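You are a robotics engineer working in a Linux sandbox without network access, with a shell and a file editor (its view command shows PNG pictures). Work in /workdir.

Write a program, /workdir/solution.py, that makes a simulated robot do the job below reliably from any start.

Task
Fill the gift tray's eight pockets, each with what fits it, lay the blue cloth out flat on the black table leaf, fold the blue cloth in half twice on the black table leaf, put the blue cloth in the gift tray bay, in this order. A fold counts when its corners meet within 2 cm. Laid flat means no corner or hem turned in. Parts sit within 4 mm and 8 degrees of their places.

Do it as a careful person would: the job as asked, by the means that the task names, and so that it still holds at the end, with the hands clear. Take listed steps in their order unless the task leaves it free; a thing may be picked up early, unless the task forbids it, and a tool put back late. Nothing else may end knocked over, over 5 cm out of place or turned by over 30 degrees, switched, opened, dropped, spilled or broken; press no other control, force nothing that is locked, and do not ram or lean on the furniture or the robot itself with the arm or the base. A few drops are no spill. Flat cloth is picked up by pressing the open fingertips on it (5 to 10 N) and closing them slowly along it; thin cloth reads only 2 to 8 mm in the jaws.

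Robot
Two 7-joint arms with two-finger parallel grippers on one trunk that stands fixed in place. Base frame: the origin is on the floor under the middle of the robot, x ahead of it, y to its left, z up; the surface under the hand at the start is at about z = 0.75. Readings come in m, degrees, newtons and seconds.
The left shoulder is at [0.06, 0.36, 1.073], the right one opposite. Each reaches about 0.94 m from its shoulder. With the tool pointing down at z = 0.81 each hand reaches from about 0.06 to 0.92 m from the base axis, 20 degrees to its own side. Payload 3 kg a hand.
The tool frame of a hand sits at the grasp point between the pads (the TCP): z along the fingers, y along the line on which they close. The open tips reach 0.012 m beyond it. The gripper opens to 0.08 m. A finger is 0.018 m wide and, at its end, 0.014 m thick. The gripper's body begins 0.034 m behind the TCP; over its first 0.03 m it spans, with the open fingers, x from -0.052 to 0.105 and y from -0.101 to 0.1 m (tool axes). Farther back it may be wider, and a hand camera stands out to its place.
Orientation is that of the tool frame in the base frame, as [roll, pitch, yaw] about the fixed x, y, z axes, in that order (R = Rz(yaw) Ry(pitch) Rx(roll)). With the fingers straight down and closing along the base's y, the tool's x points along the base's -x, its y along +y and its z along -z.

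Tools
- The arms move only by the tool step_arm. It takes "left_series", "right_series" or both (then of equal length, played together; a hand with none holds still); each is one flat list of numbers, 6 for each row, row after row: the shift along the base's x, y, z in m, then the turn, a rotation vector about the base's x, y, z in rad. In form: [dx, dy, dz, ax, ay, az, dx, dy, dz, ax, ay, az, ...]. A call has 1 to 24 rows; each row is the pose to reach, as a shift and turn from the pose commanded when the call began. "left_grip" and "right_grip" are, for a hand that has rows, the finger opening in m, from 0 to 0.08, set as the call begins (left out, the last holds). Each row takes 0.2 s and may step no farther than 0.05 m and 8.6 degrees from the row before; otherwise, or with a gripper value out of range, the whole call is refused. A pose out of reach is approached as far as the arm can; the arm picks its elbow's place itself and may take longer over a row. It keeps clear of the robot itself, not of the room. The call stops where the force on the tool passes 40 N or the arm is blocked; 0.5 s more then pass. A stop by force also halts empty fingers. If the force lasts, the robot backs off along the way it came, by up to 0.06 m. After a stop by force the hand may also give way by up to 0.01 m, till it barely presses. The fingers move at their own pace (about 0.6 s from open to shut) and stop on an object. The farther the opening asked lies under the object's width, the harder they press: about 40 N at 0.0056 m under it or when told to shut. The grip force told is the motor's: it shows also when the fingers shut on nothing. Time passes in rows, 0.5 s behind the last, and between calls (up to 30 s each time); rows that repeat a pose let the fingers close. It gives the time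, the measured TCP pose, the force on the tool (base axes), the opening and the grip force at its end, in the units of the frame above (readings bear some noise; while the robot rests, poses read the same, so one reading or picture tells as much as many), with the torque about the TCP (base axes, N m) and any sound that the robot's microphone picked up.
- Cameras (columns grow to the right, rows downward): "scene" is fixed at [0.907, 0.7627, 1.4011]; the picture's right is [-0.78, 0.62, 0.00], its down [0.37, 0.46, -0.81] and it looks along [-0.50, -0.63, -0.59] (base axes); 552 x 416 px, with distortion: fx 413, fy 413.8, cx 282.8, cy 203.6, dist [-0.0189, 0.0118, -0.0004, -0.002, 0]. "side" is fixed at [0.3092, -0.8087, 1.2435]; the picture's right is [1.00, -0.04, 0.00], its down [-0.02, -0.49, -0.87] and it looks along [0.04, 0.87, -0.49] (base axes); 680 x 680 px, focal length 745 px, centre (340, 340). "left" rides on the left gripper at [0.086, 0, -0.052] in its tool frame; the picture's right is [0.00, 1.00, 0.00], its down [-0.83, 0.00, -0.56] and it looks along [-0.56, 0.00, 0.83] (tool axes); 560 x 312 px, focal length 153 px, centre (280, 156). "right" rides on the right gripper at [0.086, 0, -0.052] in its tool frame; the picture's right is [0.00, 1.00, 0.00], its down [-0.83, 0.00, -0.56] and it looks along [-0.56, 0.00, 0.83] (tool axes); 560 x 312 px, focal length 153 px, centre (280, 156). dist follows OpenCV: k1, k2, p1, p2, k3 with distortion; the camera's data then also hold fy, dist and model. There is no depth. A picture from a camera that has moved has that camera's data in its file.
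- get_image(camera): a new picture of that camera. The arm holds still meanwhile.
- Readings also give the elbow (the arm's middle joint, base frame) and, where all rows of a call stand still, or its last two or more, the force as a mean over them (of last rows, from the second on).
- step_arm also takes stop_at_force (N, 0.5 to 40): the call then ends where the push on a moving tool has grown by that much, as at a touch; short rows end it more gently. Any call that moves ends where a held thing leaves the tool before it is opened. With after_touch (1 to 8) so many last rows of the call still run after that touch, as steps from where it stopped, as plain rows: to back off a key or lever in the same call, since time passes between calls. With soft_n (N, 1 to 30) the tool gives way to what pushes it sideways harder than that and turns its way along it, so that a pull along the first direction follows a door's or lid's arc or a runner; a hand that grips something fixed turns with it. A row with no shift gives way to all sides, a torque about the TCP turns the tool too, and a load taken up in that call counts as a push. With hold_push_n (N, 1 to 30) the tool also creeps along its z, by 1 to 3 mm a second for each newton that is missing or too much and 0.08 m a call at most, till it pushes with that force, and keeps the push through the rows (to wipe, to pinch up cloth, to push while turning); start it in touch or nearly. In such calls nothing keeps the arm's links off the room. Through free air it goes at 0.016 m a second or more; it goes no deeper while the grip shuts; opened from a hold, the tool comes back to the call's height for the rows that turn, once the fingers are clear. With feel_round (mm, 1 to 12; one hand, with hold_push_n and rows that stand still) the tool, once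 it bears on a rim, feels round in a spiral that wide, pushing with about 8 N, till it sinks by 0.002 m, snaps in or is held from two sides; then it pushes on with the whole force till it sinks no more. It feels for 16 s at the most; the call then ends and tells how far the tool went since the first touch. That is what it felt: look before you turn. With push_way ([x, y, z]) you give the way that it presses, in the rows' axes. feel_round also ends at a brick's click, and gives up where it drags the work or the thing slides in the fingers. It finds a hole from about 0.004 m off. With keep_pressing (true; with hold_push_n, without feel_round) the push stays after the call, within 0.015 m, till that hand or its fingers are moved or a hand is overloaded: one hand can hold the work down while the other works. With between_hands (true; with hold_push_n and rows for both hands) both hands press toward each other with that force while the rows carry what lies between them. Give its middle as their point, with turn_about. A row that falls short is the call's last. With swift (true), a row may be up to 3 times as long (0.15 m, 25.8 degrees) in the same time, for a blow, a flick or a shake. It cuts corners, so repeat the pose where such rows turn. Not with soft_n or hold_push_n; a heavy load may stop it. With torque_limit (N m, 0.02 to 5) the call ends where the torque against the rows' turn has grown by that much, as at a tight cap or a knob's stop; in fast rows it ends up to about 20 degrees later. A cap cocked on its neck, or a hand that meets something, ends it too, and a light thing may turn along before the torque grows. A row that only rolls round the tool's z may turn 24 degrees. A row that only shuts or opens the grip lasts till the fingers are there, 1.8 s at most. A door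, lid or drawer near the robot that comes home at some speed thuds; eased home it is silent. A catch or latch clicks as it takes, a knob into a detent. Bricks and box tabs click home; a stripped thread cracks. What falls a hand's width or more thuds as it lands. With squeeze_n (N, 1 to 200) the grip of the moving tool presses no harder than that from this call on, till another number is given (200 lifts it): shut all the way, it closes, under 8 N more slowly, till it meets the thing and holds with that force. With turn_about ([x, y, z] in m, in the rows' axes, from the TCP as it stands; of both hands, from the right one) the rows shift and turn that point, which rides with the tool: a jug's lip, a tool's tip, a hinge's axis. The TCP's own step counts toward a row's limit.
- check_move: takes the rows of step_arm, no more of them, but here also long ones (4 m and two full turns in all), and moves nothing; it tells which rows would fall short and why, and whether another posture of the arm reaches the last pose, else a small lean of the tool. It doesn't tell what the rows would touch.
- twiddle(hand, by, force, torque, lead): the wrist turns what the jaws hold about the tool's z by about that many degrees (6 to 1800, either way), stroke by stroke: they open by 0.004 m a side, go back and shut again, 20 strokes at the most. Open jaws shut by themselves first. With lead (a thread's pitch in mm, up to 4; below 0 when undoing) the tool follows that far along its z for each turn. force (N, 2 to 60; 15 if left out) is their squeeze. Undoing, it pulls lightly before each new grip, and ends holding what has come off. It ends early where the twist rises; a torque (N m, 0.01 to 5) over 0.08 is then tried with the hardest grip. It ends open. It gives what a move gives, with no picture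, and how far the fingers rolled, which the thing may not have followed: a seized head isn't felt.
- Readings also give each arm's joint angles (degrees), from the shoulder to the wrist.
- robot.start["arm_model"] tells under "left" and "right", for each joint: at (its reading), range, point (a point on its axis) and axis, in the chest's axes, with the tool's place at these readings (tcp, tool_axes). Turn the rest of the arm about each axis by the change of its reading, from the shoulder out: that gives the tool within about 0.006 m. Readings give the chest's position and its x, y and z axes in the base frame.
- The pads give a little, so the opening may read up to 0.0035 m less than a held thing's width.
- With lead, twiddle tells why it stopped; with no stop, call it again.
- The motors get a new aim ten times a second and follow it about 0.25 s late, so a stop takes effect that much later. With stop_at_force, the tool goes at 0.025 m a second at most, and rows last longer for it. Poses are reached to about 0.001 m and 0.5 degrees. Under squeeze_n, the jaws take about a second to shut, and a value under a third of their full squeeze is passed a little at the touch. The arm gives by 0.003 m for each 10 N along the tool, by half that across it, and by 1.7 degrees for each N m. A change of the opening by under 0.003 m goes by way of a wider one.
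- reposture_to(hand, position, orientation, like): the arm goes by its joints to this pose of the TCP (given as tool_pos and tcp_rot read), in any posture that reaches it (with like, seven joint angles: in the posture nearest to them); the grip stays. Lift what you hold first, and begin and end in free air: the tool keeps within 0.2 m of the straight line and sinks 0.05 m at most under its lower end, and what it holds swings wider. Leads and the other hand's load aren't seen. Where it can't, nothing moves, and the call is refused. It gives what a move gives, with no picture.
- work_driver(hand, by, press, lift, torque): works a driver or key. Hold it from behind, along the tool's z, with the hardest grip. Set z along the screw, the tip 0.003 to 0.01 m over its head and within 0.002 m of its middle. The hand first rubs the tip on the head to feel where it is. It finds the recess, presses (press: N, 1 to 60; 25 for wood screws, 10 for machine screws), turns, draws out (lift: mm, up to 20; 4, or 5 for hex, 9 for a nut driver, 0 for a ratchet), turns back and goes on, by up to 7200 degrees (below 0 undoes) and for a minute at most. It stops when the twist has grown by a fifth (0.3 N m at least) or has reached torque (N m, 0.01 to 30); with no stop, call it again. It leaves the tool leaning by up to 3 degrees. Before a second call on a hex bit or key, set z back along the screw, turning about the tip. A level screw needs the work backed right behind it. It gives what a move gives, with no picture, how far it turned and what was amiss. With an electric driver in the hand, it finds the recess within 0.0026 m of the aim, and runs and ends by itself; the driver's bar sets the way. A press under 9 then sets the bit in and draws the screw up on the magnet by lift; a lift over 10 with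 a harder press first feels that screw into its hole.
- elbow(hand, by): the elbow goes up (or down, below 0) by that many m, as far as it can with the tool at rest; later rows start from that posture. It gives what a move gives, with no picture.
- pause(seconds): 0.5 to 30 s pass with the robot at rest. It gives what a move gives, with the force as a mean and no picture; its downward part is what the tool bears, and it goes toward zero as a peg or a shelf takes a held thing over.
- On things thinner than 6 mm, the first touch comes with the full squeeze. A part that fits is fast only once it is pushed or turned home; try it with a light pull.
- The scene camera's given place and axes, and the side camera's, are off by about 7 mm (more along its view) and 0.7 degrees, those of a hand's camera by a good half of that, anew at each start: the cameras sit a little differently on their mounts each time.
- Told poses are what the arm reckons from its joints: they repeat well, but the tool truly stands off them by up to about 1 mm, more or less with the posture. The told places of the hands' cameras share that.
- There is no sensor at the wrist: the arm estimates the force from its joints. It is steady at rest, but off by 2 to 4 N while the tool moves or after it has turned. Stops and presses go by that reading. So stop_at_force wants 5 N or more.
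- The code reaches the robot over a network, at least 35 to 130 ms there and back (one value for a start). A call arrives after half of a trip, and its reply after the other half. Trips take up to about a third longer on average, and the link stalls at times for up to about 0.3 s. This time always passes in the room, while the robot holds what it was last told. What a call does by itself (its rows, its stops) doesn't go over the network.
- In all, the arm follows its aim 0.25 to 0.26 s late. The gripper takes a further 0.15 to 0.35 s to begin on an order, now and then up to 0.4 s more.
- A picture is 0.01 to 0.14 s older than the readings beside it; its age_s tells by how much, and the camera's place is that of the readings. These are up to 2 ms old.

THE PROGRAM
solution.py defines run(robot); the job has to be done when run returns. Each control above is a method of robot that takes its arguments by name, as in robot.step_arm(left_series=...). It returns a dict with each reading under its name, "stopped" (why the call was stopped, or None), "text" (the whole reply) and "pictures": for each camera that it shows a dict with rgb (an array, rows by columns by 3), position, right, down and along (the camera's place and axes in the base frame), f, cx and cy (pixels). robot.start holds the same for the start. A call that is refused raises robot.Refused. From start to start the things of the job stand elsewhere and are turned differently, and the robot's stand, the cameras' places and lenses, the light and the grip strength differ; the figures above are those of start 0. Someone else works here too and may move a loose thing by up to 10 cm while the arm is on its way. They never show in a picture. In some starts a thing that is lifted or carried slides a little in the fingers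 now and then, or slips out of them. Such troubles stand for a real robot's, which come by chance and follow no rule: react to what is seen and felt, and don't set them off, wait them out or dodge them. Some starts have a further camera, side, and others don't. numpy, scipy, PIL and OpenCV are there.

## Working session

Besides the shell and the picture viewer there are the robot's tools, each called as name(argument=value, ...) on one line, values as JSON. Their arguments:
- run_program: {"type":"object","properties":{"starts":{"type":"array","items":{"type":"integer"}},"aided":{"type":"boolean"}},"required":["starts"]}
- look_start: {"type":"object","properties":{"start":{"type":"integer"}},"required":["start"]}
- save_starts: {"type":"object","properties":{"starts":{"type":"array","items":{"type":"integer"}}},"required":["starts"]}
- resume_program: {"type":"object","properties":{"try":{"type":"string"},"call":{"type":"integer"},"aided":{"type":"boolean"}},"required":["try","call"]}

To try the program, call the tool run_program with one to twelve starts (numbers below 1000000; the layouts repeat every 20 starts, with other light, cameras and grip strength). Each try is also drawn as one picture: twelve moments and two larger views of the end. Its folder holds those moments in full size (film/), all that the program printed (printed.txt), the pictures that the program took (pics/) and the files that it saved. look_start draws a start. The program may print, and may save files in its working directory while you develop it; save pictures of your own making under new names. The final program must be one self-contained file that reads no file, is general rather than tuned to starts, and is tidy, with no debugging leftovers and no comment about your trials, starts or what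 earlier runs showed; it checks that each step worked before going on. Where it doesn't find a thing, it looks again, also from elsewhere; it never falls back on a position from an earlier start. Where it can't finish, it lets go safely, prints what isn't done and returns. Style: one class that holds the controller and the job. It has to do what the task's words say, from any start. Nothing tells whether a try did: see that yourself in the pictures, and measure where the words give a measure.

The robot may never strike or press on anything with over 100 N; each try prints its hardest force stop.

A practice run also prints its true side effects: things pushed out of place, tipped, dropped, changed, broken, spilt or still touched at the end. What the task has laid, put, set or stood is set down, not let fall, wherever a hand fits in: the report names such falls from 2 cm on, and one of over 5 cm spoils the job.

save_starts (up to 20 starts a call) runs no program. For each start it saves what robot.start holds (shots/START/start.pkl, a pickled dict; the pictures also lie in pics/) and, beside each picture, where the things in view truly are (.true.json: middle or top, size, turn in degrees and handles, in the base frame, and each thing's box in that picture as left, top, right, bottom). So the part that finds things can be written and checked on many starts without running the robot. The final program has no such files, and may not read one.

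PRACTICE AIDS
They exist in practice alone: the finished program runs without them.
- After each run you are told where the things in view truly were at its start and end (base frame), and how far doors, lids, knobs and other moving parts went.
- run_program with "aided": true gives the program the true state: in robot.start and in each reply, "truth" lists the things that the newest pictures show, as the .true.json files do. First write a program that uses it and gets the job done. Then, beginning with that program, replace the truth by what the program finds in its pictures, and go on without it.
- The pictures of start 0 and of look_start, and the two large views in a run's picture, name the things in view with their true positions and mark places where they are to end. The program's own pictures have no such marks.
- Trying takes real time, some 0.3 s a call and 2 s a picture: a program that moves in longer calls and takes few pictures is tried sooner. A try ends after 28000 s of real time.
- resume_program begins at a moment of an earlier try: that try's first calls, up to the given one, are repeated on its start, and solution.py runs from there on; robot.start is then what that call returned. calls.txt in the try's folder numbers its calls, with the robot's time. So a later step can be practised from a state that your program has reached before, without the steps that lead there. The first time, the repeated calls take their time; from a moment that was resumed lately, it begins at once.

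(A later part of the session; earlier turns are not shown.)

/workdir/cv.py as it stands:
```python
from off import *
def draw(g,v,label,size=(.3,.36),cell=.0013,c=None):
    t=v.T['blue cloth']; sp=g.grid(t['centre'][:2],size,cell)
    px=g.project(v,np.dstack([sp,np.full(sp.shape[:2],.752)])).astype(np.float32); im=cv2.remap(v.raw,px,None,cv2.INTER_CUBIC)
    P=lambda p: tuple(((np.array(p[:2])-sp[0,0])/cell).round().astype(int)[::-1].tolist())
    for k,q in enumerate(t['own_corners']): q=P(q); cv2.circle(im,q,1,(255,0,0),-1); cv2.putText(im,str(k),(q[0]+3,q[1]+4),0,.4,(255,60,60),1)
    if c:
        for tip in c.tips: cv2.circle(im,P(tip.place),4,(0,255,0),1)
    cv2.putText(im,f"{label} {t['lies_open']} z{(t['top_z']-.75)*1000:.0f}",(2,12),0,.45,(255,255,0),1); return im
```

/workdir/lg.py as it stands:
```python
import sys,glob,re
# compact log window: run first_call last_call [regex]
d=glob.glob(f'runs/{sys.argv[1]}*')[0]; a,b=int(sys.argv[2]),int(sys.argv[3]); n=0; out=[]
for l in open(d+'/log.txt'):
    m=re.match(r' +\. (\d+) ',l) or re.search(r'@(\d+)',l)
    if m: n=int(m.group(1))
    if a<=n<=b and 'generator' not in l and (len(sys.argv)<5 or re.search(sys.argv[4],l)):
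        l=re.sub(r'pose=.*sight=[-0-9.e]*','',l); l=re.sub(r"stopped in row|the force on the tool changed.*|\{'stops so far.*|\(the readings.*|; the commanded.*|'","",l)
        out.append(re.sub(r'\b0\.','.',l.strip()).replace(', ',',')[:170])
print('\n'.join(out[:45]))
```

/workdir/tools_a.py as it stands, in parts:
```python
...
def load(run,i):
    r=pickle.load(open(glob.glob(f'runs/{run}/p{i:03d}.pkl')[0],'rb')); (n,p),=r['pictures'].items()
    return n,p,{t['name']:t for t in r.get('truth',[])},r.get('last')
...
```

```bash
cd /workdir; cat src/f_parts.py; cat fs.py; python3 fs.py 093 | cut -c1-900
```

```text
    # ------------------------------------------------------------------ the parts

    def seat(self, name, turn=0.0):
        """The pose of the part's body in its pocket, turned by that much against the tray."""
        part = PARTS[name]
        spot = part.pocket - self.heading(turn) * (part.nose or (0,))[0] / 2
        return np.r_[self.to_base(self.tray, np.r_[spot, TRAY_FLOOR]), self.tray[3] + turn, 0]

    def holding_pose(self, hand, name, pose, grip):
        """Where the hand is when it holds the part, lying at that pose, by its top."""
        z = pose[2] + PARTS[name].body[2] - GRIP_DEPTH + self.heading(abs(grip.lean)) @ (TIP, 0.005)
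        return self.hand_pose(hand, np.r_[pose[:2], z], pose[3] + grip.turn, grip.lean)

    def grip_strain(self, hand, name, pose, grip):
        held = self.holding_pose(hand, name, pose, grip)
        return max(self.strain(hand, held), self.strain(hand, held + HOVER))

    def clutter(self, name, pose, view):
        """The spots round a part where the fingers would meet the cloth or another part."""
        spots = self.grid(pose[:2], (0.14, 0.14), 0.002)
        colours = [CLOTH_COLOUR] + [part.colour for other, part in PARTS.items() if other != name]
        chart = self.chart(view, np.max([self.likeness(view, colour) for colour in colours], 0), spots, TABLE + 0.015)
        return spots[(chart > 0.6) & (self.outside(spots, pose, PARTS[name].body, pose[3]) > 0.002)]

    def grips(self, hand, name, pose, clutter):
        """The ways in which that hand can pick the part up, each with a cost."""
        part = PARTS[name]
        for turn, lean in product(range(0, 360, 180 if part.nose else 90 if part.turns else 15), LEANS):
            grip = Record(hand=hand, turn=turn, lean=lean, width=part.body[1 - turn // 90 % 2])
            strain = self.grip_strain(hand, name, pose, grip)
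            if strain < 1:
                yaw = pose[3] + turn
                crowd = np.clip(0.004 - self.outside(clutter, pose, (0.018, grip.width + 0.042), yaw), 0, 0.008).sum()
                palm = self.to_base(np.r_[pose[:3], yaw, 0], self.box((-0.06, 0.03), (-0.1, 0.1), (0,)))
                beyond = max(0, palm[:, 0].max() - self.leaf[0] - LEAF[0] / 2 - 0.03)
                grip.cost = 4 * strain + abs(lean) / 10 + 20 * crowd + 60 * beyond + abs(self.wrap(yaw, 20) - 20) / 400
                grip.cost += sum(0.2 + 0.6 * (abs(self.wrap(tried[3] - yaw)) < 40) + 0.3 * (tried[4] == lean)
                                 for by, tried in self.failed[name] if by == hand)
                yield grip

    def seats(self, name, grip):
        """The turns against the tray with which the right hand can set the part in, each after its cost."""
        part = PARTS[name]
        for jaws, half in product(part.jaws, (0, 180)):
            turn = (jaws + half - grip.turn) % 360
            strain = self.grip_strain("right", name, self.seat(name, turn), grip)
            if strain < 1 and grip.lean >= -8 and (not part.turns or turn % (360 // part.turns) == 0):
                yield 4 * strain + 0.3 * (jaws != part.jaws[0]) + 2 * bool(part.nose and turn), turn

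    def plan_grip(self, name, pose, clutter):
        """The best grip: one that takes the part to its pocket, or one that first moves it to a better spot."""
        least = min((cost + abs(lean) / 10 for turn, lean in product(range(0, 360, 90), LEANS)
                     for cost, _ in self.seats(name, Record(turn=turn, lean=lean))), default=0)
        plans = []
        for hand in HANDS:
            for grip in self.grips(hand, name, pose, clutter):
                ways = [(least + 1.2, None)] + (list(self.seats(name, grip)) if hand == "right" else [])
                plans += [Record(**{**vars(grip), "cost": grip.cost + cost, "seat": turn}) for cost, turn in ways]
        direct = [plan for plan in plans if plan.seat is not None and self.moved.count(name) > 1]
        return min(direct or plans, key=lambda plan: plan.cost, default=None)

    def inspect(self, name, hand, yaw):
        """Looks down on where the part was seen. Returns its pose and the view, or None."""
        self.make_room(hand)
        for _ in range(3):
            self.travel({hand: self.lookout(hand, self.seen[name], 0.18, yaw)}, grip=0.08, rest=1)
            view = self.look(hand)
            pose, score = self.spot_part(name, view, self.seen[name][:2], (0.3, 0.3))
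            if score < 0.5:
                break
            moved = np.linalg.norm(pose[:2] - self.seen[name][:2])
            self.seen[name] = pose
            if moved < 0.03:
                pose = self.point_nose(name, self.fit_part(name, [view], pose)[0], view)
                return pose, view
        del self.seen[name]
        return None

    def pick(self, name):
        """Picks the part up. Returns the grip, or None if the hand is still empty."""
        grip, view = self.plan_grip(name, self.seen[name], np.zeros((0, 2))), None
        for _ in range(2):
            if grip and (view is None or view.hand != grip.hand):
                found = self.inspect(name, grip.hand, np.clip(self.wrap(self.seen[name][3] + grip.turn), -45, 90))
                if not found:
                    return None
                pose, view = found
                if grip.hand == "left" and not self.mount["left"].any():
                    self.calibrate_left(name, pose)
                    pose = self.fit_part(name, [view], pose, reaches=(7, 4, 2))[0]
                grip = self.plan_grip(name, pose, self.clutter(name, pose, view))
        if not grip:
            self.push_into_reach(self.seen.pop(name))
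            return None
        grip.spot = self.free_spot(grip.hand) if grip.seat is None or name in self.moved else None
        above = self.holding_pose(grip.hand, name, pose, grip) + HOVER
        if view.hand == grip.hand and self.travel({grip.hand: above}, grip=grip.width + 0.014, rest=1):
            pose = self.measure(name, pose, [view, self.look(grip.hand)])
            if pose is not None and self.close_on(name, pose, grip):
                return grip
        self.failed[name].append((grip.hand, above))
        if len(self.failed[name]) % 2 == 0:
            del self.seen[name]
        return None

    def push_into_reach(self, pose):
        """Pushes a part ahead that lies too close under a shoulder to be gripped."""
        hand = "left" if pose[1] > 0 else "right"
        if np.linalg.norm(pose[:2] - self.shoulder(hand)[:2]) < 0.3:
            behind = np.r_[pose[:2] - [0.035, 0], TOUCH + 0.005, 0, 35]
            self.make_room(hand)
            self.travel({hand: behind + [0.1, 0, 0.06, 0, 0]}, grip=0.012)
            self.go(hand, behind + HOVER, behind, behind + [0.09, 0, 0, 0, 0], step=0.02, stop_at_force=12)

    def measure(self, name, pose, views):
        """The part's exact pose from a view from above and a slanting one; None if they disagree."""
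        on_leaf, share = self.fit_part(name, views, self.at_height(pose, TABLE + 0.001))
        if share < 0.7:
            seeds = [pose, np.r_[self.spot_part(name, views[1], pose[:2], (0.14, 0.14))[0][:3], pose[3:]]]
            raised, better = self.fit_part(name, views, pose, (0.01, 0.01, 0.03, 10, 15), seeds=seeds, reaches=(6, 4, 3, 2))
            if better > 0.6 and TABLE + 0.002 < raised[2] < TABLE + 0.035:
                return raised
        return self.at_height(on_leaf, TABLE) if share > 0.55 else None

    def close_on(self, name, pose, grip):
        """Goes down on the part, shuts the fingers, notes how it lies between them, and lifts."""
        hand, held = grip.hand, self.holding_pose(grip.hand, name, pose, grip)
        held[3] = self.wrap(held[3], self.pose[hand][3])
        if self.lower(hand, held + HOVER / 3) and self.lower(hand, held, step=0.005, stop_at_force=9):
            self.go(hand, grip=0, squeeze_n=200)
            grip.pose, grip.tool = pose, np.r_[self.measured(hand)[0], self.pose[hand][3:]]
            grip.sight = self.sight(name, grip, self.look(hand))
            if grip.sight is not None and abs(grip.sight) < 0.007:
                return self.go(hand, held + HOVER / 2, step=0.007) or self.go(hand, held + HOVER)
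            self.go(hand, grip=grip.width + 0.014)
        self.go(hand, self.at_height(self.pose[hand], TRAVEL))
        return False

    def carried(self, grip):
        """The pose of the held part if it has not slid."""
        now = np.r_[self.measured(grip.hand)[0], self.pose[grip.hand][3:]]
        return np.r_[self.to_base(now, self.to_own(grip.tool, grip.pose[:3]) * [1, 0, 1]), now[3] - grip.turn, 0]

    def sight(self, name, grip, view):
        """How far the held part seems shifted from where it should be; None if it is gone."""
        if abs(self.gap(grip.hand) + 0.0015 - grip.width) > 0.003:
            return None
        expected = self.carried(grip)
        beyond = self.to_base(self.pose[grip.hand], self.box((0.012, 0.06), (-0.03, 0.03), (-0.004, 0.02)))
        pose, share = self.fit_part(name, [view], expected, (0.005, 0.005, 0, 0, 0), hidden=[beyond], reaches=(7, 4, 2.5))
        return (pose - expected)[:2] @ self.heading(self.pose[grip.hand][3]) if share > 0.4 else None

    def holds(self, name, grip, view):
        """Whether the part is still in the fingers the way it was gripped."""
        sight = self.sight(name, grip, view)
        return sight is not None and abs(sight - grip.sight) < 0.0011 * max(2, self.moved.count(name) + 1)

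    def free_spot(self, hand):
        """A bare spot on the leaf that both hands reach."""
        self.make_room(hand)
        self.travel({hand: self.lookout(hand, (self.leaf[0], 0.12), 0.3)})
        view, spots = self.look(hand), self.grid((self.leaf[0], 0.1), (0.4, 0.8), 0.004)
        bare = (self.chart(view, self.bare(view), spots, TABLE) > 0.5) & (self.outside(spots, self.leaf, LEAF) < -0.01)
        room = 0.004 * ndimage.distance_transform_edt(bare & (self.outside(spots, self.tray, TRAY, self.tray[3]) > 0))
        far = np.max([np.linalg.norm(spots - self.shoulder(h)[:2], axis=2) for h in HANDS], 0)
        score = np.minimum(room, 0.075) - 0.05 * far - np.maximum(far - 0.73, 0)
        return spots.reshape(-1, 2)[score.argmax()]

    def set_down(self, name, grip):
        """Sets the held part back, or on its new spot, turned so that the right hand can pack it from there."""
        hand, pose = grip.hand, grip.pose
        if grip.spot is not None:
            poses = [np.r_[grip.spot, TABLE, self.tray[3] + turn, 0] for turn in (0, 180, 90, 270)]
            pose = min(poses, key=lambda at: round(self.grip_strain(hand, name, at, grip), 1))
        held = self.holding_pose(hand, name, pose, grip)
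        self.travel({hand: held + HOVER / 2})
        self.go(hand, held - HOVER / 40, step=0.004, stop_at_force=6)
        self.go(hand, grip=grip.width + 0.014)
        self.go(hand, self.at_height(self.pose[hand], TRAVEL))
        self.seen[name] = pose
        self.moved.append(name)

    def insert(self, name, grip):
        """Carries the held part to its pocket and sets it in. Tells whether it did."""
        hand = grip.hand
        for _ in range(3):
            held = self.holding_pose(hand, name, self.seat(name, grip.seat), grip)
            if not self.travel({hand: held + HOVER}, rest=1):
                return False
            view = self.look(hand)
            if not self.holds(name, grip, view):
                return False
            pose, share = self.fit_tray([view], self.tray, self.solids(name, self.carried(grip)), reaches=(4, 2))
            if share > 0.65:
                self.tray = pose
                break
            self.find_tray()
        else:
            return False
        goal = self.holding_pose(hand, name, self.seat(name, grip.seat), grip)
        goal[3] = self.wrap(goal[3], held[3])
        goal[:2] -= self.carried(grip)[:2] - self.measured(hand)[0][:2]
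        if not self.sink(name, goal):
            return False
        self.go(hand, grip=grip.width + 0.0035)
        self.go(hand, self.pose[hand] + HOVER / 2, held + HOVER, rest=1)
        return True

    def sink(self, name, goal):
        """Lowers the held part into its pocket, feeling round for it if the part lands on the rim.
        A part that has slid down in the fingers stops early, yet well below where it stops on the rim."""
        hand, over = "right", goal[2] + FOAM_TOP - TRAY_FLOOR + 0.003
        tips = self.heading(abs(goal[4])) @ (TIP, 0.009) + 0.0012
        lowest = max(goal[2], TABLE + tips + (FOAM_TOP if PARTS[name].nose else TRAY_RIM))
        home, stops = max(lowest + 0.0012, goal[2] + (0.0025 if PARTS[name].nose else 0.004)), {}
        for shift in ((0, 0), (2, 0), (-2, 0), (0, 1.5), (0, -1.5), (4, 0), (-4, 0), (2, 1.5), (-2, -1.5), None):
            if shift is None:
                shift, home = min(stops, key=stops.get), max(stops.values()) - 0.005
            if not self.settle(hand, np.r_[self.to_base(goal, np.r_[shift, 0] / 1000)[:2], over, goal[3:]]) or self.empty(hand):
                return False
            for _ in range(2):
                self.lower(hand, self.at_height(self.pose[hand], lowest), step=0.002, stop_at_force=6)
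                stops[shift] = self.measured(hand)[0][2]
                if stops[shift] < lowest + 0.0012:
                    break
            if stops[shift] < home:
                return True
            self.go(hand, self.at_height(self.pose[hand], over))
        return False

    def seated(self, name, view):
        """Whether the view from above shows the part in its pocket."""
        part = PARTS[name]
        for turn in (0, 180) if part.nose else (0,):
            seat = self.seat(name, turn)
            pose, share = self.fit_part(name, [view], seat, (0.005, 0.005, 0, 5, 0), FOAM_TOP - TRAY_FLOOR, reaches=(2,))
            patch, z = self.grid(seat[:2], (0.016, 0.016), 0.002), seat[2] + part.body[2]
            colour = self.likeness(view, np.add(part.colour, ((-8, 8), (-0.04, 0), (0, 0))))
            if name in ("hook box", "screw vial"):
                colour = self.likeness(view, ((90, 375), (0, 0.45), (1.2, 2)))
            if (share > 0.5 and self.chart(view, colour, patch, z).mean() > 0.3
                    and np.linalg.norm((pose - seat)[:2]) < 0.0035 and abs(pose[3] - seat[3]) < 6
                    and self.point_nose(name, seat, view)[3] == seat[3]):
                return True
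        return False

    def check_pockets(self, names):
        """Looks down on the foam and notes which of these parts sit in their pockets."""
        self.make_room("right")
        doubted = set(names)
        self.packed |= doubted
        for aside in (0, 0.025, -0.025):
            spot = self.to_base(self.tray, (0, np.mean(FOAM_Y), 0)) + [-0.03, aside, 0]
            self.travel({"right": self.lookout("right", spot, 0.175)}, grip=0.08, rest=1)
            view = self.look("right")
            pose = self.spot_tray(view, self.tray)
            if pose is None or self.fit_tray([view], pose, reaches=(2,))[1] < 0.55:
                self.find_tray()
                continue
            self.tray = pose
            doubted = {name for name in doubted if not self.seated(name, view)}
            if not doubted:
                break
        self.packed -= doubted

    def pack(self, name):
        """One try at bringing the part nearer to its pocket or into it."""
        grip = self.pick(name)
        if not grip:
            return
        del self.seen[name]
        if grip.seat is not None and (self.insert(name, grip) or self.empty(grip.hand)):
            self.check_pockets([name])
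        elif not self.empty(grip.hand):
            self.set_down(name, grip)

    def fill_pockets(self):
        """Packs each part that is not in its pocket, till one look at the tray shows them all there."""
        surveys = 0
        for _ in range(3):
            for name, _ in product(PARTS, range(8)):
                if name not in self.packed and name not in self.seen:
                    self.survey(surveys)
                    surveys += 1
                if name not in self.packed and name in self.seen:
                    self.pack(name)
            self.check_pockets(PARTS)
            self.seen = {}
            if len(self.packed) == len(PARTS):
                return
        raise RuntimeError("no pocket holds the " + " or the ".join(name for name in PARTS if name not in self.packed))

import sys,glob,re
for d in sorted(glob.glob(f'runs/{sys.argv[1]}*')):
    out=[]; pre=''
    for l in open(d+'/log.txt'):
        if not l.startswith(('SEE','NOTE')): continue
        l=l.strip()
        if 'NOTE hem' in l: pre+='D'; continue
        if 'NOTE iron' in l: pre+='i'; continue
        if re.match('NOTE (fold_|take_folded|held|up25|landed)',l) and len(sys.argv)<3 or re.match('NOTE (fold_|take_folded|held)',l): continue
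        l=re.sub(r'^(NOTE|SEE) ','',l); l=re.sub(r' [0-3-]:\d\.\d','',l); w=l.split()
        if w[1]=='?' and 'MAX' not in l and ' t ' not in l and pre: pre+=w[4].lstrip('0'); continue
        if w[1]=='FLAT': pre+=' F'+w[-1]; continue
        if pre: out.append('\n  '+pre); pre=''
        if w[1]=='STRIP': l=f'{w[0]}{w[2]} '+' '.join(w[8:12])
        elif w[0] in('pinched','regrip','up25','landed'): l=f'{w[0][:3]}{w[1]} '+''.join(w[3:-4])+w[-4]
        elif w[0]=='hang': l='hang'+w[-2]
        elif w[0]=='variant': l='v'+w[1]
        elif w[0]=='bay': l=re.sub(r' +',' ',' '.join(w[:-1])).replace('.','')
        elif w[1] in('SQUARE','?'): l=f'{w[0]}{w[2]} {w[1][0]}{w[5]} {w[7]} '+re.sub(r' z \[.*\]','',' '.join(w[8:]))
        if w[0]=='bay' and not out: continue
        out.append(l[:130])
    print('==',d[5:],' | '.join(out[1:]),pre)
== 093_start100 
  D.4D.43D | no carry @395 [0.0083, 0.003] clock: 717.8 left_tool_pos: [0.3167, 0.1566, 0.7832] left_tcp_rot: [179.9, 0.0, 90.1] left_force: [- | 93@408 ?[130,306] z23 [99,200,176,154] [294,66] | 
  D.3D.55D.81.79i.93.92i.92.93i.94D | no carry @569 [0.002, 0.0023] clock: 1144.7 left_tool_pos: [0.3177, 0.1565, 0.7839] left_tcp_rot: [-179.9, 0.0, 90.2] left_force:  | 105@581 ?[155,314] z29 [174,167,149,152] [17,307] 
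== 093_start102 
  D.73D.72D F[338,337] F[345,334] F[345,343] F[346,342] F[346,343] | 88@430 s [-55,-58,-58,-58] t [126,122,-122,-119] | no pinch @441 [0.0418, 0.04] | 89@447 s [-57,-57,-57,-60] t [127,121,-121,-120] | no pinch @459 [0.0421, 0.04] | 90@465 s [-58,-58,-56,-60] t [126,121,-121,-121] | v1 | pin91 [25,25][-105,-96,93,101] | hang[39,54,54,38] | 96@498 S[134,135] z24 s [-11,2,16,-7] t [-4,-8,-1,14] MAX 27 | reg97 [29][-109,-95,-83,-104] | bay 99 @519 [-2 -2 8] MAX 24 top 26 
== 093_start103 
  D.75D.88.88i F[344,339] F[345,347] F[348,344] F[347,348] F[348,344] | 92@408 s [-61,-59,-59,-59] t [121,-122,-125,123] | v0 | v0 | pin93 [24,90][-102,102,107,-114] | hang[54,48,21,21] | 98@455 ?[144,157] z23 [10,51,4,59] [56,54] | 99@457 ?[144,157] z23 [10,51,4,59] [56,54] | 
  D.26D.41D.38D.62D.93.87i F[334,333] F[341,334] F[340,339] F[340,337] F[340,340] | 116@672 s [-57,-59,-61,-54] t [-122,122,123,-121] | no pinch @683 [0.042, 0.0396] | 117@689 s [-55,-57,-57,-50] t [-120,123,122,-120] | v1 | pin118 [86,24][105,-105,-100,102] | hang[47,44,53,49] | 123@722 S[133,135] z23 s [-2,-7,2,8] t [-10,8,-2,5] MAX 20 | reg124 [86][-89,-97,-88,-81] | bay 126 @743 [ 3 1 10] MAX 36 top 29 
== 093_start105 
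  D.46D.86.81i.92.93i F[336,338] F[338,345] F[344,344] F[343,345] F[343,346] | 106@487 s [-62,-60,-58,-60] t [116,-122,-125,120] | no pinch @500 [0.0418, 0.0399] | 107@506 s [-62,-58,-57,-60] t [116,-113,-123,121] | v1 | no pinch @523 [0.0023, 0.0391] | v1 | no pinch @532 [0.0023, 0.0429] | 108@541 s [-61,-58,-55,-59] t [116,-110,-122,121] | v1 | pin109 [23,99][-101,94,108,-106] | hang[41,53,14,15] | 114@574 ?[141,166] z27 [28,79,10,52] [54,78] | 115@576 ?[141,166] z27 [28,79,10,52] [54,78] | 
  D.51D.73D.93.93i F[341,334] F[343,339] F[343,344] F[342,344] F[342,346] | 128@740 s [-59,-59,-59,-60] t [118,-124,-123,120] | v0 | pin129 [87,99][-107,112,111,-103] | hang[10,7,45,53] | 134@776 ?[154,166] z26 [2,85,9,79] [86,78] | 135@778 ?[153,166] z26 [2,85,9,79] [86,78] | 
  D | no carry @800 [0.0, 0.0023] clock: 1609.5 left_tool_pos: [0.4491, 0.1544, 1.0339] left_tcp_rot: [180.0, -0.2, 89.9] left_force: [1 | 137@813 ?[143,330] z23 [189,186,168,163] [328,116] | 
  D.75D.94.93i.96.9i.88.87i F[342,335] F[340,346] F[348,342] F[346,345] F[346,345] | 152@985 s [-58,-58,-64,-61] t [-125,121,119,-123] | v1 | no pinch @1001 [0.003, 0.0391] | v1 | pin153 [30,27][111,-107,-103,106] | hang[32,63,57,47] | 158@1028 S[130,136] z20 s [-15,9,1,4] t [11,-4,-5,-1] MAX 29 | reg159 [99][-102,-79,-87,-80] | bay 161 @1050 [10 -2 9] MAX 28 top 30 
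== 093_start107 
  D.56D.74D.85.83i.95.92i F[340,336] F[338,347] F[343,345] F[343,346] F[343,347] | 93@523 s [-57,-60,-55,-58] t [121,-124,-125,120] | v1 | no pinch @539 [0.0025, 0.0389] | v1 | no pinch @548 [0.0025, 0.0428] | 94@557 s [-57,-60,-56,-59] t [118,-118,-123,119] | v1 | pin95 [25,25][-99,89,108,-104] | hang[65,59,30,54] | 100@591 ?[132,144] z20 s [3,12,-18,4] t [-6,-4,16,-6] MAX 36 | 101@593 ?[132,145] z20 s [3,12,-18,4] t [-6,-4,16,-6] MAX 36 | 
  D | no pinch @605 [0.04, 0.0094] | 103@631 ?[146,192] z20 [68,74,51,93] [122,77] D.28D.48D.49D.46D.63D.93.89i.93.93i.93.91i.95
== 093_start108 
  D.52D | no pinch @339 [0.0399, 0.0401] | no pinch @353 [0.0428, 0.042] | no pinch @368 [0.0457, 0.0457] | no take_hem @371 [0.0457, 0.0797] | 83@373 ?[231,233] z24 [79,231,232,222] [303,158] | 
  D F[342,340] F[343,345] F[343,345] F[344,344] F[345,343] | 89@448 s [-57,-60,-59,-57] t [124,122,-124,-121] | v1 | pin90 [32,31][-104,-97,108,108] | hang[42,57,44,41] | 95@483 S[129,131] z16 s [-6,4,3,-2] t [1,-4,-1,4] MAX 12 | reg96 [27][-100,-89,-90,-96] | bay 98 @504 [ 4 -4 8] MAX 15 top 25 
== 093_start111  D.73D.74D.94.78i.92.8i.76D.87.68D.82.71D.93
== 093_start114 
  D.73D F[344,334] F[341,345] F[347,342] F[346,345] F[347,345] | 91@395 s [-58,-61,-63,-57] t [122,118,-123,-125] | v0 | pin92 [27,32][-113,-108,110,111] | hang[39,45,45,40] | 97@431 S[130,130] z14 s [-5,-3,7,-1] t [-1,1,-4,4] MAX 12 | 98@433 S[129,131] z14 s [-5,-3,7,-1] t [-1,1,-4,4] MAX 12 | 
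  D.31D.59D.92.91i F[338,335] F[336,347] F[341,346] F[342,345] F[343,347] | 113@609 s [-60,-62,-62,-58] t [121,121,-119,-124] | v1 | pin114 [24,35][-103,-99,103,109] | hang[38,54,47,41] | 119@642 S[131,131] z13 s [-4,4,4,-3] t [-2,-2,1,4] MAX 9 | reg120 [32][-100,-92,-93,-100] | bay 122 @663 [-2 7 8] MAX 12 top 24 
== 093_start115 
  D.8.9i.92.93i F[345,337] F[345,346] F[348,345] F[348,347] F[348,347] | 107@497 s [-60,-62,-62,-59] t [126,123,-119,-121] | v1 | pin108 [32,23][-110,-94,104,109] | hang[38,58,44,39] | 113@530 S[127,134] z21 s [-7,11,5,-8] t [-2,-5,-3,8] MAX 23 | reg114 [31][-104,-86,-91,-105] | bay 116 @551 [-1 6 8] MAX 22 top 26 
== 093_start116 
  D | no pinch @340 [0.0401, 0.0403] | no pinch @362 [0.0424, 0.0424] | 102@388 ?[197,248] z23 [176,167,59,236] [269,178] | 
  D | no carry @413 [0.0032, 0.0021] clock: 718.9 left_tool_pos: [0.6309, 0.0779, 0.7724] left_tcp_rot: [179.8, 0.1, 89.9] left_force: [ | 104@426 ?[147,295] z31 [200,219,82,180] [100,279] | 
  D | no pinch @446 [0.0283, 0.0279] | 107@472 ?[177,235] z30 [148,219,97,105] [113,251] | 
  D.52D | no pinch @523 [0.0277, 0.0279] | no pinch @537 [0.0306, 0.03] | no pinch @551 [0.0336, 0.034] | no take_hem @554 [0.0336, 0.08] | 114@556 ?[185,242] z24 [159,215,164,103] [114,257] | 
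  D | no carry @572 [0.003, 0.0021] clock: 1090.6 left_tool_pos: [0.6296, 0.0861, 0.7668] left_tcp_rot: [-179.9, 0.1, 90.0] left_force:  | 115@584 ?[135,251] z33 [98,163,176,87] [242,14] D.47D.5D.83.83i.95
== 093_start117 
  D.46D | no carry @447 [0.0, 0.0021] clock: 743.9 left_tool_pos: [0.3519, 0.1127, 1.0344] left_tcp_rot: [-179.8, 0.3, 90.0] left_force: [-1 | 110@459 ?[134,248] z32 [82,111,34,173] [149,121] | 
  D | no carry @482 [0.0019, 0.0019] stopped in row 6 (left hand): the arm was blocked (arm near the other arm); the commanded pose is n | 112@496 ?[141,258] z30 [169,147,100,221] [239,68] | 
  D | no pinch @514 [0.0279, 0.0277] | 115@537 ?[130,282] z29 [132,171,156,124] [266,30] D.57D.86.83i.87.84i.89.85i.88D.93
== 093_start119 
  D.8.91i F[346,332] F[346,344] F[345,346] F[345,345] F[346,344] | 99@394 s [-62,-62,-62,-59] t [123,121,-123,-125] | no pinch @405 [0.042, 0.0404] | 100@411 s [-61,-60,-61,-58] t [124,121,-121,-124] | no pinch @422 [0.042, 0.04] | 101@428 s [-61,-61,-61,-59] t [123,121,-121,-124] | no pinch @439 [0.042, 0.0404] | 102@445 s [-62,-61,-60,-59] t [123,121,-121,-124] | 103@447 s [-62,-61,-60,-60] t [123,121,-121,-124] | 
  D | 106@479 ?[114,252] z23 s [54,45,52,54] t [-118,-121,115,110] | 
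  D.58D.95.86i.94.92i F[344,334] F[346,346] F[346,346] F[346,346] | 118@615 s [-59,-59,-64,-63] t [123,-123,-123,119] | v0 | pin119 [24,28][-111,111,110,-108] | hang[41,41,45,46] | 124@650 S[129,129] z16 s [-3,-2,8,-2] t [-1,4,-3,-1] MAX 12 | reg125 [40][-100,-99,-89,-93] | bay 127 @671 [5 0 8] MAX 20 top 24 
```

```bash
cd /workdir; for s in 102:434:441 119:398:405 103:676:683 105:493:500 107:531:548; do IFS=: read a b c <<< "$s"; echo == $a; python3 lg.py 093_start$a $b $c | cut -c1-170 | head -24; done
```

```text
== 102
. 434 827.0 l [.5271,.0839,.77] F[1.0,.9,.5] g0.0418 {stop_at_force: 10}
. 435 828.4 l [.5264,.082,.7655] F[.6,1.7,7.5] g0.0418 {hold_push_n: 7}
press ({left:[.5271,.0836,.764,-134.4085,-16.0]},.042,7) -> True @435
. 436 832.4 l [.5266,.0819,.7656] F[.5,-.2,7.2] g0.0029 {hold_push_n: 7,squeeze_n: 7.5,left_grip: .0}
. 437 833.9 l [.5267,.082,.7657] F[.5,-.6,5.1] g0.0018 {hold_push_n: 4,squeeze_n: 30,left_grip: .0}
. 438 835.1 l [.5267,.082,.7657] F[.5,-.5,5.0] g0.0018 {hold_push_n: 5}
. 439 836.5 l [.5266,.082,.7656] F[1.0,-.7,4.4] g0.0418 {hold_push_n: 5,left_grip: .042}
. 440 838.1 l [.5248,.0828,.8477] F[.2,.5,-1.6] g0.0418
smooth_out ({left:[.5271,.0836,.764,-134.4085,-16.0]},.042) -> True @440
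. 441 838.9 l [.5256,.0823,.8502] F[.3,1.0,-1.9] g0.0418
pinch ({left:[.5271,.0836,.764,-134.4085,-16.0]},.042,.0022) -> False @441
NOTE no pinch @441 [.0418,.04]
== 119
. 398 693.6 l [.583,.0841,.7689] F[-.2,-.8,.6] g0.042 {stop_at_force: 10}
. 399 695.0 l [.5827,.083,.7653] F[1.9,.6,6.7] g0.0416 {hold_push_n: 7}
press ({left:[.5829,.084,.764,-135.1675,-16.0]},.042,7) -> True @399
. 400 698.5 l [.5824,.0824,.7654] F[.7,-.5,7.1] g0.0024 {hold_push_n: 7,squeeze_n: 7.5,left_grip: .0}
. 401 700.0 l [.5825,.0823,.7655] F[.5,.4,4.9] g0.002 {hold_push_n: 4,squeeze_n: 30,left_grip: .0}
. 402 701.1 l [.5825,.0823,.7655] F[.6,.4,5.1] g0.002 {hold_push_n: 5}
. 403 702.5 l [.5827,.0828,.7655] F[1.1,-.1,4.0] g0.0416 {hold_push_n: 5,left_grip: .042}
. 404 704.0 l [.5813,.0834,.8477] F[-.2,-1.5,-.3] g0.042
smooth_out ({left:[.5829,.084,.764,-135.1675,-16.0]},.042) -> True @404
. 405 704.8 l [.5813,.0832,.8475] F[-.2,-.8,.4] g0.042
pinch ({left:[.5829,.084,.764,-135.1675,-16.0]},.042,.0022) -> False @405
NOTE no pinch @405 [.042,.0404]
== 103
. 676 1324.2 l [.5236,.0856,.7706] F[-.4,-.7,1.1] g0.0418 {stop_at_force: 10}
. 677 1325.6 l [.5232,.0841,.7658] F[-1.0,2.1,8.4] g0.0418 {hold_push_n: 7}
press ({left:[.5235,.086,.764,-134.4143,-16.0]},.042,7) -> True @677
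. 678 1329.2 l [.5231,.0842,.766] F[.1,-.7,7.1] g0.0062 {hold_push_n: 7,squeeze_n: 7.5,left_grip: .0}
. 679 1330.7 l [.5235,.0843,.7671] F[1.6,-.5,4.3] g0.0022 {hold_push_n: 4,squeeze_n: 30,left_grip: .0}
. 680 1331.9 l [.5234,.0841,.7669] F[.8,.8,5.8] g0.0022 {hold_push_n: 5}
. 681 1333.2 l [.5229,.0842,.7656] F[-.3,2.5,5.7] g0.0418 {hold_push_n: 5,left_grip: .042}
. 682 1334.8 l [.5218,.0844,.8478] F[.4,-.1,-1.8] g0.042
smooth_out ({left:[.5235,.086,.764,-134.4143,-16.0]},.042) -> True @682
. 683 1335.6 l [.5219,.0844,.8477] F[.4,.4,-1.5] g0.042
pinch ({left:[.5235,.086,.764,-134.4143,-16.0]},.042,.0022) -> False @683
NOTE no pinch @683 [.042,.0396]
== 105
. 493 929.2 l [.4818,.1239,.7658] F[-1.2,1.0,10.1] g0.0418 {hold_push_n: 7}
. 494 930.5 l [.4817,.124,.7659] F[1.8,-.5,8.4] g0.0418 {hold_push_n: 7}
press ({left:[.4817,.1254,.764,-136.0682,-16.0]},.042,7) -> True @494
. 495 934.3 l [.4819,.1242,.766] F[2.8,-2.7,7.0] g0.0019 {hold_push_n: 7,squeeze_n: 7.5,left_grip: .0}
. 496 935.8 l [.4815,.1241,.766] F[-.6,-.9,2.4] g0.0019 {hold_push_n: 4,squeeze_n: 30,left_grip: .0}
. 497 936.9 l [.4816,.1241,.7659] F[-.8,-.9,5.6] g0.0019 {hold_push_n: 5}
. 498 938.5 l [.4818,.1243,.7658] F[.8,1.8,5.8] g0.0414 {hold_push_n: 5,left_grip: .042}
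. 499 940.1 l [.4808,.1248,.8485] F[-.2,-.6,1.2] g0.0418
smooth_out ({left:[.4817,.1254,.764,-136.0682,-16.0]},.042) -> True @499
. 500 940.9 l [.4809,.1244,.8483] F[1.7,-.9,1.7] g0.0418
pinch ({left:[.4817,.1254,.764,-136.0682,-16.0]},.042,.0022) -> False @500
NOTE no pinch @500 [.0418,.0399]
== 107
. 531 1022.6 r [.3568,.0127,.8135] F[-1.0,.9,2.4] g0.0389 {right_grip: .039}
. 532 1025.0 r [.3572,.0125,.7696] F[.3,.4,-.9] g0.0389 {stop_at_force: 10}
. 533 1026.5 r [.3581,.0134,.7647] F[-.9,-1.4,8.7] g0.0389 {hold_push_n: 7}
press ({right:[.3566,.0126,.764,44.7852,.0]},.039,7) -> True @533
. 534 1029.9 r [.3585,.0133,.7648] F[-.8,-2.1,5.5] g0.0022 {hold_push_n: 7,squeeze_n: 7.5,right_grip: .0}
. 535 1031.4 r [.3584,.0131,.7648] F[.9,-.8,5.3] g0.0018 {hold_push_n: 4,squeeze_n: 30,right_grip: .0}
. 536 1032.7 r [.3584,.0131,.7648] F[.6,-.7,5.6] g0.0018 {hold_push_n: 5}
. 537 1034.3 r [.3582,.0133,.7648] F[-.9,-.8,6.2] g0.0385 {hold_push_n: 5,right_grip: .039}
. 538 1035.9 r [.3571,.0125,.8474] F[.5,-.6,-.5] g0.0389
smooth_out ({right:[.3566,.0126,.764,44.7852,.0]},.039) -> True @538
. 539 1036.8 r [.3572,.0126,.8473] F[-.1,-.3,-1.0] g0.0389
pinch ({right:[.3566,.0126,.764,44.7852,.0]},.039,.0022) -> False @539
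NOTE no pinch @539 [.0025,.0389]
NOTE variant 1 .046
. 540 1038.4 r [.3554,.0121,.811] F[.2,.5,.7] g0.0428 {right_grip: .043}
. 541 1040.8 r [.3549,.0119,.7704] F[-.4,-1.5,-2.0] g0.0428 {stop_at_force: 10}
. 542 1042.3 r [.3554,.0126,.7644] F[-2.4,-3.3,8.7] g0.0428 {hold_push_n: 7}
press ({right:[.3566,.0126,.764,44.7852,.0]},.043,7) -> True @542
. 543 1047.6 r [.3557,.013,.7644] F[-.4,1.7,5.5] g0.0025 {hold_push_n: 7,squeeze_n: 7.5,right_grip: .0}
. 544 1048.7 r [.3559,.013,.7644] F[-1.7,.2,5.0] g0.0022 {hold_push_n: 4,squeeze_n: 30,right_grip: .0}
. 545 1049.9 r [.3558,.013,.7645] F[-2.2,.7,4.4] g0.0022 {hold_push_n: 5}
. 546 1051.3 r [.3554,.0125,.7644] F[-1.3,-.7,5.9] g0.0428 {hold_push_n: 5,right_grip: .043}
. 547 1052.9 r [.3549,.0115,.8466] F[.1,.1,-2.7] g0.0428
smooth_out ({right:[.3566,.0126,.764,44.7852,.0]},.043) -> True @547
```

```bash
cd /workdir; cat off.py hp.py zm.py cm.py | head -80; python3 - <<'E'
import pickle,glob,numpy as np
last=None
for f in sorted(glob.glob('runs/093_start105/p[0-9]*.pkl')):
    d=pickle.load(open(f,'rb'))
    for t in d.get('truth',[]):
        if t['name']=='hook box':
            c=(np.round(t['centre'],3).tolist(),round(t.get('turn_deg',t.get('turn',0))))
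            if c!=last: print(f[-8:],d['last'].get('clock'),c)
            last=c
E
```

```text
import build
from tools_a import *
from core import *
np.set_printoptions(precision=4,suppress=True,linewidth=200)
class Fake:
    def pause(s,**k): return s.last
    def get_image(s,camera): return {'pictures':{camera:s.pic}}
def make(run):
    f=Fake(); f.last=load(run,0)[3]; return GiftTrayPacker(f)
def view(g,run,i):
    n,p,T,l=load(run,i); g.robot.pic=p; g.reading=l; v=g.look(n); v.T=T; v.raw=p['rgb']; return v
def tpose(t):
    n=t['name']; p=np.r_[t['centre'][:2],t['foot_top_z'][0],t['yaw'],0]
    if n in PARTS and PARTS[n].nose: p[:2]-=GiftTrayPacker.heading(p[3])*PARTS[n].nose[0]/2
    return p
def err(n,p,t):
    d=p-tpose(t); k=1 if n not in PARTS or PARTS[n].nose else PARTS[n].turns
    return np.r_[d[:3]*1000,GiftTrayPacker.wrap(d[3],0,360/k) if k else 0].round(1)
def restore(run,i):
    run=glob.glob(f'runs/{run}*')[0][5:]; g=make(run); st=pickle.load(open(f'runs/{run}/p{i:03d}.pkl','rb'))['state']; vars(g).update(st); return g,view(g,run,i)
def crop(v,u,w=140,h=140,k=3): return cv2.resize(cv2.getRectSubPix(v.raw,(w,h),tuple(map(float,u))),None,fx=k,fy=k,interpolation=cv2.INTER_CUBIC)
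import sys; sys.path.insert(0,'/workdir')
from off import *
ims=[]
for a in sys.argv[2:]:
    r,ids=a.split(':')
    for i in map(int,ids.split(',')):
        g,v=restore(r,i); im=np.ascontiguousarray(v.raw[:280,30:530]); cv2.putText(im,f'{r[-2:]}:{i} {v.hand}',(3,15),0,.5,(255,255,0)); ims.append(cv2.resize(im,None,fx=.9,fy=.9,interpolation=cv2.INTER_AREA))
grid(ims,int(sys.argv[1]))
import sys
from cv import *
ims=[]
for a in sys.argv[2:]:
    run,ids=a.split(':')
    if run=='l': run=sorted(glob.glob('runs/*'))[-1][5:]
    for i in eval(f'np.r_[{ids.replace("-",":")}]'):
        g,v=restore(run,i); ims.append(cv2.resize(draw(g,v,f'{run[-2:]}:{i}',(.31,.31),.0009),(340,340),interpolation=cv2.INTER_AREA))
grid(ims,int(sys.argv[1]))
import sys,re
from cv import *
# compact montage of several runs: one row (or more) each
rows=[]; W=int(sys.argv[2]) if len(sys.argv)>2 else 8
for d in sorted(glob.glob(f'runs/{sys.argv[1]}*')):
    ims=[]; out=d[5:]+' '
    for l in open(d+'/log.txt').read().split('\n'):
        if l.startswith('SEE'):
            w=l.split(); i=int(w[1]); g,v=restore(d[5:],i)
            ims.append(cv2.resize(draw(g,v,d[-2:]+':'+' '.join(w[1:3]),(.31,.31),.0013),(200,200),interpolation=cv2.INTER_AREA))
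            out+=' => '+' '.join(w[1:5]+w[6:7]+(w[9:] if w[9]=='s' else w[9:10])).replace(' ?','')+'\n   '
        elif l.startswith('NOTE'): out+=re.sub(r'@\d+|var |stopped in row|no take_hem.*','',l[5:]).replace('0.00','').replace(', ',',').strip()[:110]+'; '
        elif l.startswith(('Trace','  File','Runtime','Refused')) or 'Error' in l: out+=l[:200]+'\n'
    print(out.rstrip()); rows+=ims+[np.zeros((200,200,3),np.uint8)]*(-len(ims)%W)
grid(rows,W)
p000.pkl 2.9 ([0.513, 0.243, 0.759], 0)
p017.pkl 98.0 ([0.486, 0.19, 0.759], 0)
p049.pkl 301.8 ([0.511, -0.172, 0.773], 0)
p081.pkl 503.0 ([0.51, -0.172, 0.773], 0)
p160.pkl 2151.0 ([0.511, -0.174, 0.772], 0)
```

```bash
cd /workdir; for s in 100:392:396 100:566:570 116:410:414 116:570:573 117:479:483; do IFS=: read a b c <<< "$s"; echo == $a; python3 lg.py 093_start$a $b $c '^ *\.' | cut -c1-330 | head -6; done; grep -h "no carry" runs/093_start1{00,16}/log.txt | head -0; grep -h "carry.*False" runs/093_start1{00,16}/log.txt | grep -E "@(395|569|413|572)" | cut -c1-400
```

```text
== 100
. 392 708.5 l [.3955,.177,1.0335] F[-.3,.8,-.9] g0.0086 r [.3961,.0031,1.0338] F[-1.0,.3,.6] g0.003
. 393 711.4 l [.234,.1311,1.0437] F[-.9,.6,-1.4] g0.0086 r [.2344,-.0425,1.0443] F[-.6,1.1,.5] g0.003
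. 394 716.9 l [.316,.1564,.7831] F[-1.2,.2,-.6] g0.0083 r [.3191,-.0159,.7842] F[-1.2,.7,.4] g0.003   left hand out of reach,approached as far as the arm can: row 19 (row
. 395 717.8 l [.3167,.1566,.7832] F[-1.3,-.2,-.3] g0.0083 r [.3375,-.0128,.7843] F[-1.7,.4,1.6] g0.003   left hand out of reach,approached as far as the arm can: row 1 (r
. 396 722.3 l [.3178,.1573,1.1205] F[-2.5,.0,-2.7] g0.0083 r [.3379,-.0127,1.1202] F[-.5,1.8,-1.0] g0.003
== 100
. 566 1134.9 l [.3952,.1765,1.0339] F[-.1,1.4,-1.6] g0.002 r [.3967,.0035,1.0337] F[-.8,-.7,-.9] g0.0023
. 567 1137.8 l [.2339,.1308,1.044] F[.1,-.1,-.6] g0.002 r [.2355,-.0426,1.0437] F[.1,.7,-.4] g0.0023
. 568 1143.8 l [.3156,.1568,.7838] F[.2,1.4,-.5] g0.002 r [.32,-.0168,.7836] F[-.3,-.4,.2] g0.0023   left hand out of reach,approached as far as the arm can: row 19 (row 
. 569 1144.7 l [.3177,.1565,.7839] F[.3,1.7,.0] g0.002 r [.339,-.0131,.7837] F[-1.0,.7,.5] g0.0023   left hand out of reach,approached as far as the arm can: row 1 (row 1
. 570 1148.9 l [.3177,.1572,1.1202] F[-.4,.5,-1.7] g0.002 r [.3386,-.0133,1.1203] F[-.8,.6,-1.0] g0.0023
== 116
. 410 710.8 l [.3694,.0792,1.0437] F[-.3,-.4,1.7] g0.003 r [.3696,-.0789,1.044] F[.0,.1,2.1] g0.0021
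. 411 716.3 l [.5603,.0795,.7837] F[-1.3,-.7,-.1] g0.003 r [.5603,-.0784,.7839] F[-1.0,.7,2.4] g0.0021
. 412 717.7 l [.6291,.0793,.7843] F[.0,-.2,.0] g0.003 r [.629,-.0787,.7841] F[-.4,-.2,2.3] g0.0021
. 413 718.9 l [.6309,.0779,.7724] F[-.9,-.7,13.9] g0.0032 r [.6291,-.0786,.7665] F[.0,-.3,3.5] g0.0021
. 414 721.9 l [.6295,.0796,1.1137] F[-.3,-1.1,1.6] g0.003 r [.6292,-.0789,1.1195] F[.5,.5,1.1] g0.0021
== 116
. 570 1088.0 l [.5612,.0863,.7836] F[1.7,.0,.6] g0.003 r [.5621,-.0862,.7841] F[-1.1,-.4,1.0] g0.0021
. 571 1089.4 l [.6301,.086,.7837] F[.6,.0,1.2] g0.003 r [.6301,-.0859,.7839] F[-2.0,-.3,.9] g0.0021
. 572 1090.6 l [.6296,.0861,.7668] F[.4,-.5,1.6] g0.003 r [.6312,-.0842,.772] F[-1.6,2.3,12.8] g0.0021
. 573 1093.8 l [.6296,.0855,1.1203] F[.9,.3,1.5] g0.003 r [.6307,-.0866,1.114] F[.0,-.5,.5] g0.0021
== 117
. 479 815.8 l [.3516,.1095,1.0333] F[-.5,-2.3,-1.1] g0.0019 r [.3524,-.1097,1.0342] F[.2,1.4,.7] g0.0019
. 480 818.6 l [.1915,.1102,1.0429] F[-.2,-2.4,1.0] g0.0019 r [.1918,-.11,1.0437] F[-.4,1.8,-.2] g0.0019
. 481 824.6 l [.2568,.1096,.7836] F[-1.2,-1.9,.6] g0.0019 r [.2502,-.1097,.791] F[1.1,1.1,.3] g0.0019   right hand out of reach,approached as far as the arm can: row 16 (
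. 482 827.4 l [.3336,.109,.783] F[-.5,-2.0,-.2] g0.0019 r [.3305,-.1094,.787] F[.8,-.1,-.5] g0.0019  STOP  6 (left hand): the arm was blocked (arm near the other arm)
. 483 830.9 l [.3322,.1097,1.1203] F[.1,-1.3,-.3] g0.0019 r [.3301,-.1088,1.1204] F[-1.7,1.2,.7] g0.0019
     carry ({hands=(left, right), span=0.1719, lean=0, hang=0.25, low=0.02, station=[0.481, 0.09, 0.784, 90.0]}, (0.2345, 0.04397, 0.784, 90), (0.256, 0.04397, 0.784, 90), (0.301, 0.067, 0.784, 90), (0.431, 0.09003, 0.784, 90), (0.481, 0.09003, 0.784, 90)) -> False @395
     carry ({hands=(left, right), span=0.1729, lean=0, hang=0.25, low=0.02, station=[0.481, 0.09, 0.784, 90.0]}, (0.2345, 0.04397, 0.784, 90), (0.256, 0.04397, 0.784, 90), (0.301, 0.067, 0.784, 90), (0.431, 0.09003, 0.784, 90), (0.481, 0.09003, 0.784, 90)) -> False @569
    carry ({hands=(left, right), span=0.1571, lean=0, hang=0.25, low=0.02, station=[0.629, 0.0, 0.766, 90.0]}, [0.629, 0.0, 0.766, 90.0]) -> False @413
    carry ({hands=(left, right), span=0.1708, lean=0, hang=0.25, low=0.02, station=[0.629, 0.0, 0.766, 90.0]}, [0.629, 0.0, 0.766, 90.0]) -> False @572
```

```bash
cd /workdir; grep -h "^ *\. 39[45] " runs/093_start100/log.txt | cut -c150-520; grep -h "^ *\. 481 " runs/093_start117/log.txt | cut -c150-520; grep -n "hook box" runs/093_start105/log.txt | grep -E "sink|insert|seated|check_p|holds" | cut -c1-220 | head; grep -c "draw_on" runs/093_start1{00,17}/log.txt; grep -h "draw_on" runs/093_start1{00,17}/log.txt | sed -E 's/hands=.left, right., //; s/lean.*->/->/'
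```

```text
 approached as far as the arm can: row 19 (row 19: the arm would meet the robot's body; short by 0.004 m and 0.0 degrees) 
h, approached as far as the arm can: row 1 (row 1: the arm would meet the robot's body; short by 0.018 m and 0.0 degrees) 
, approached as far as the arm can: row 16 (row 16: the arm would meet the other arm; short by 0.009 m and 0.0 degrees) 
336:  insert (hook box, {hand=right, turn=180, lean=0, width=0.028, cost=0.1366, seat=180, spot=None, pose=[0.4856, 0.1903, 0.75, 145.4114, 0.0], tool=[0.4854, 0.1906, 0.772, -34.5886, 0.0], sight=0.00131}) -> False @165
344:   seated (hook box, v49) -> False @168
350:   seated (hook box, v50) -> False @170
357:   seated (hook box, v51) -> True @172
358:  check_pockets ((hook box)) -> None @172
691:  seated (hook box, v87) -> False @319
703:  seated (hook box, v88) -> False @321
710:  seated (hook box, v89) -> True @323
711: check_pockets ({mini driver:{body=(0.05, 0.016, 0.016), edge=0.0025, nose=(0.034, 0.003), turns=2, pocket=(-0.042, -0.037), jaws=(0), colour=((-10, 11), (0.38, 1), (1.2, 2.2))}, lens brush:{body=(0.046, 0.02, 0.018)
2114:  seated (hook box, v162) -> False @1052
runs/093_start100/log.txt:6
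runs/093_start117/log.txt:5
    draw_on ({span=0.146, -> True @364
    draw_on ({span=0.1719, -> False @395
    draw_on ({span=0.1945, -> True @423
    draw_on ({span=0.2363, -> True @446
    draw_on ({span=0.1827, -> True @479
    draw_on ({span=0.1729, -> False @569
    draw_on ({span=0.2264, -> False @447
    draw_on ({span=0.2175, -> False @482
    draw_on ({span=0.1516, -> True @561
    draw_on ({span=0.1818, -> True @593
    draw_on ({span=0.1795, -> True @670
```

```bash
cd /workdir; python3 hp.py 2 093_start105:46,47,48,49 2>&1 | tail -1
```

```text
(no output)
```

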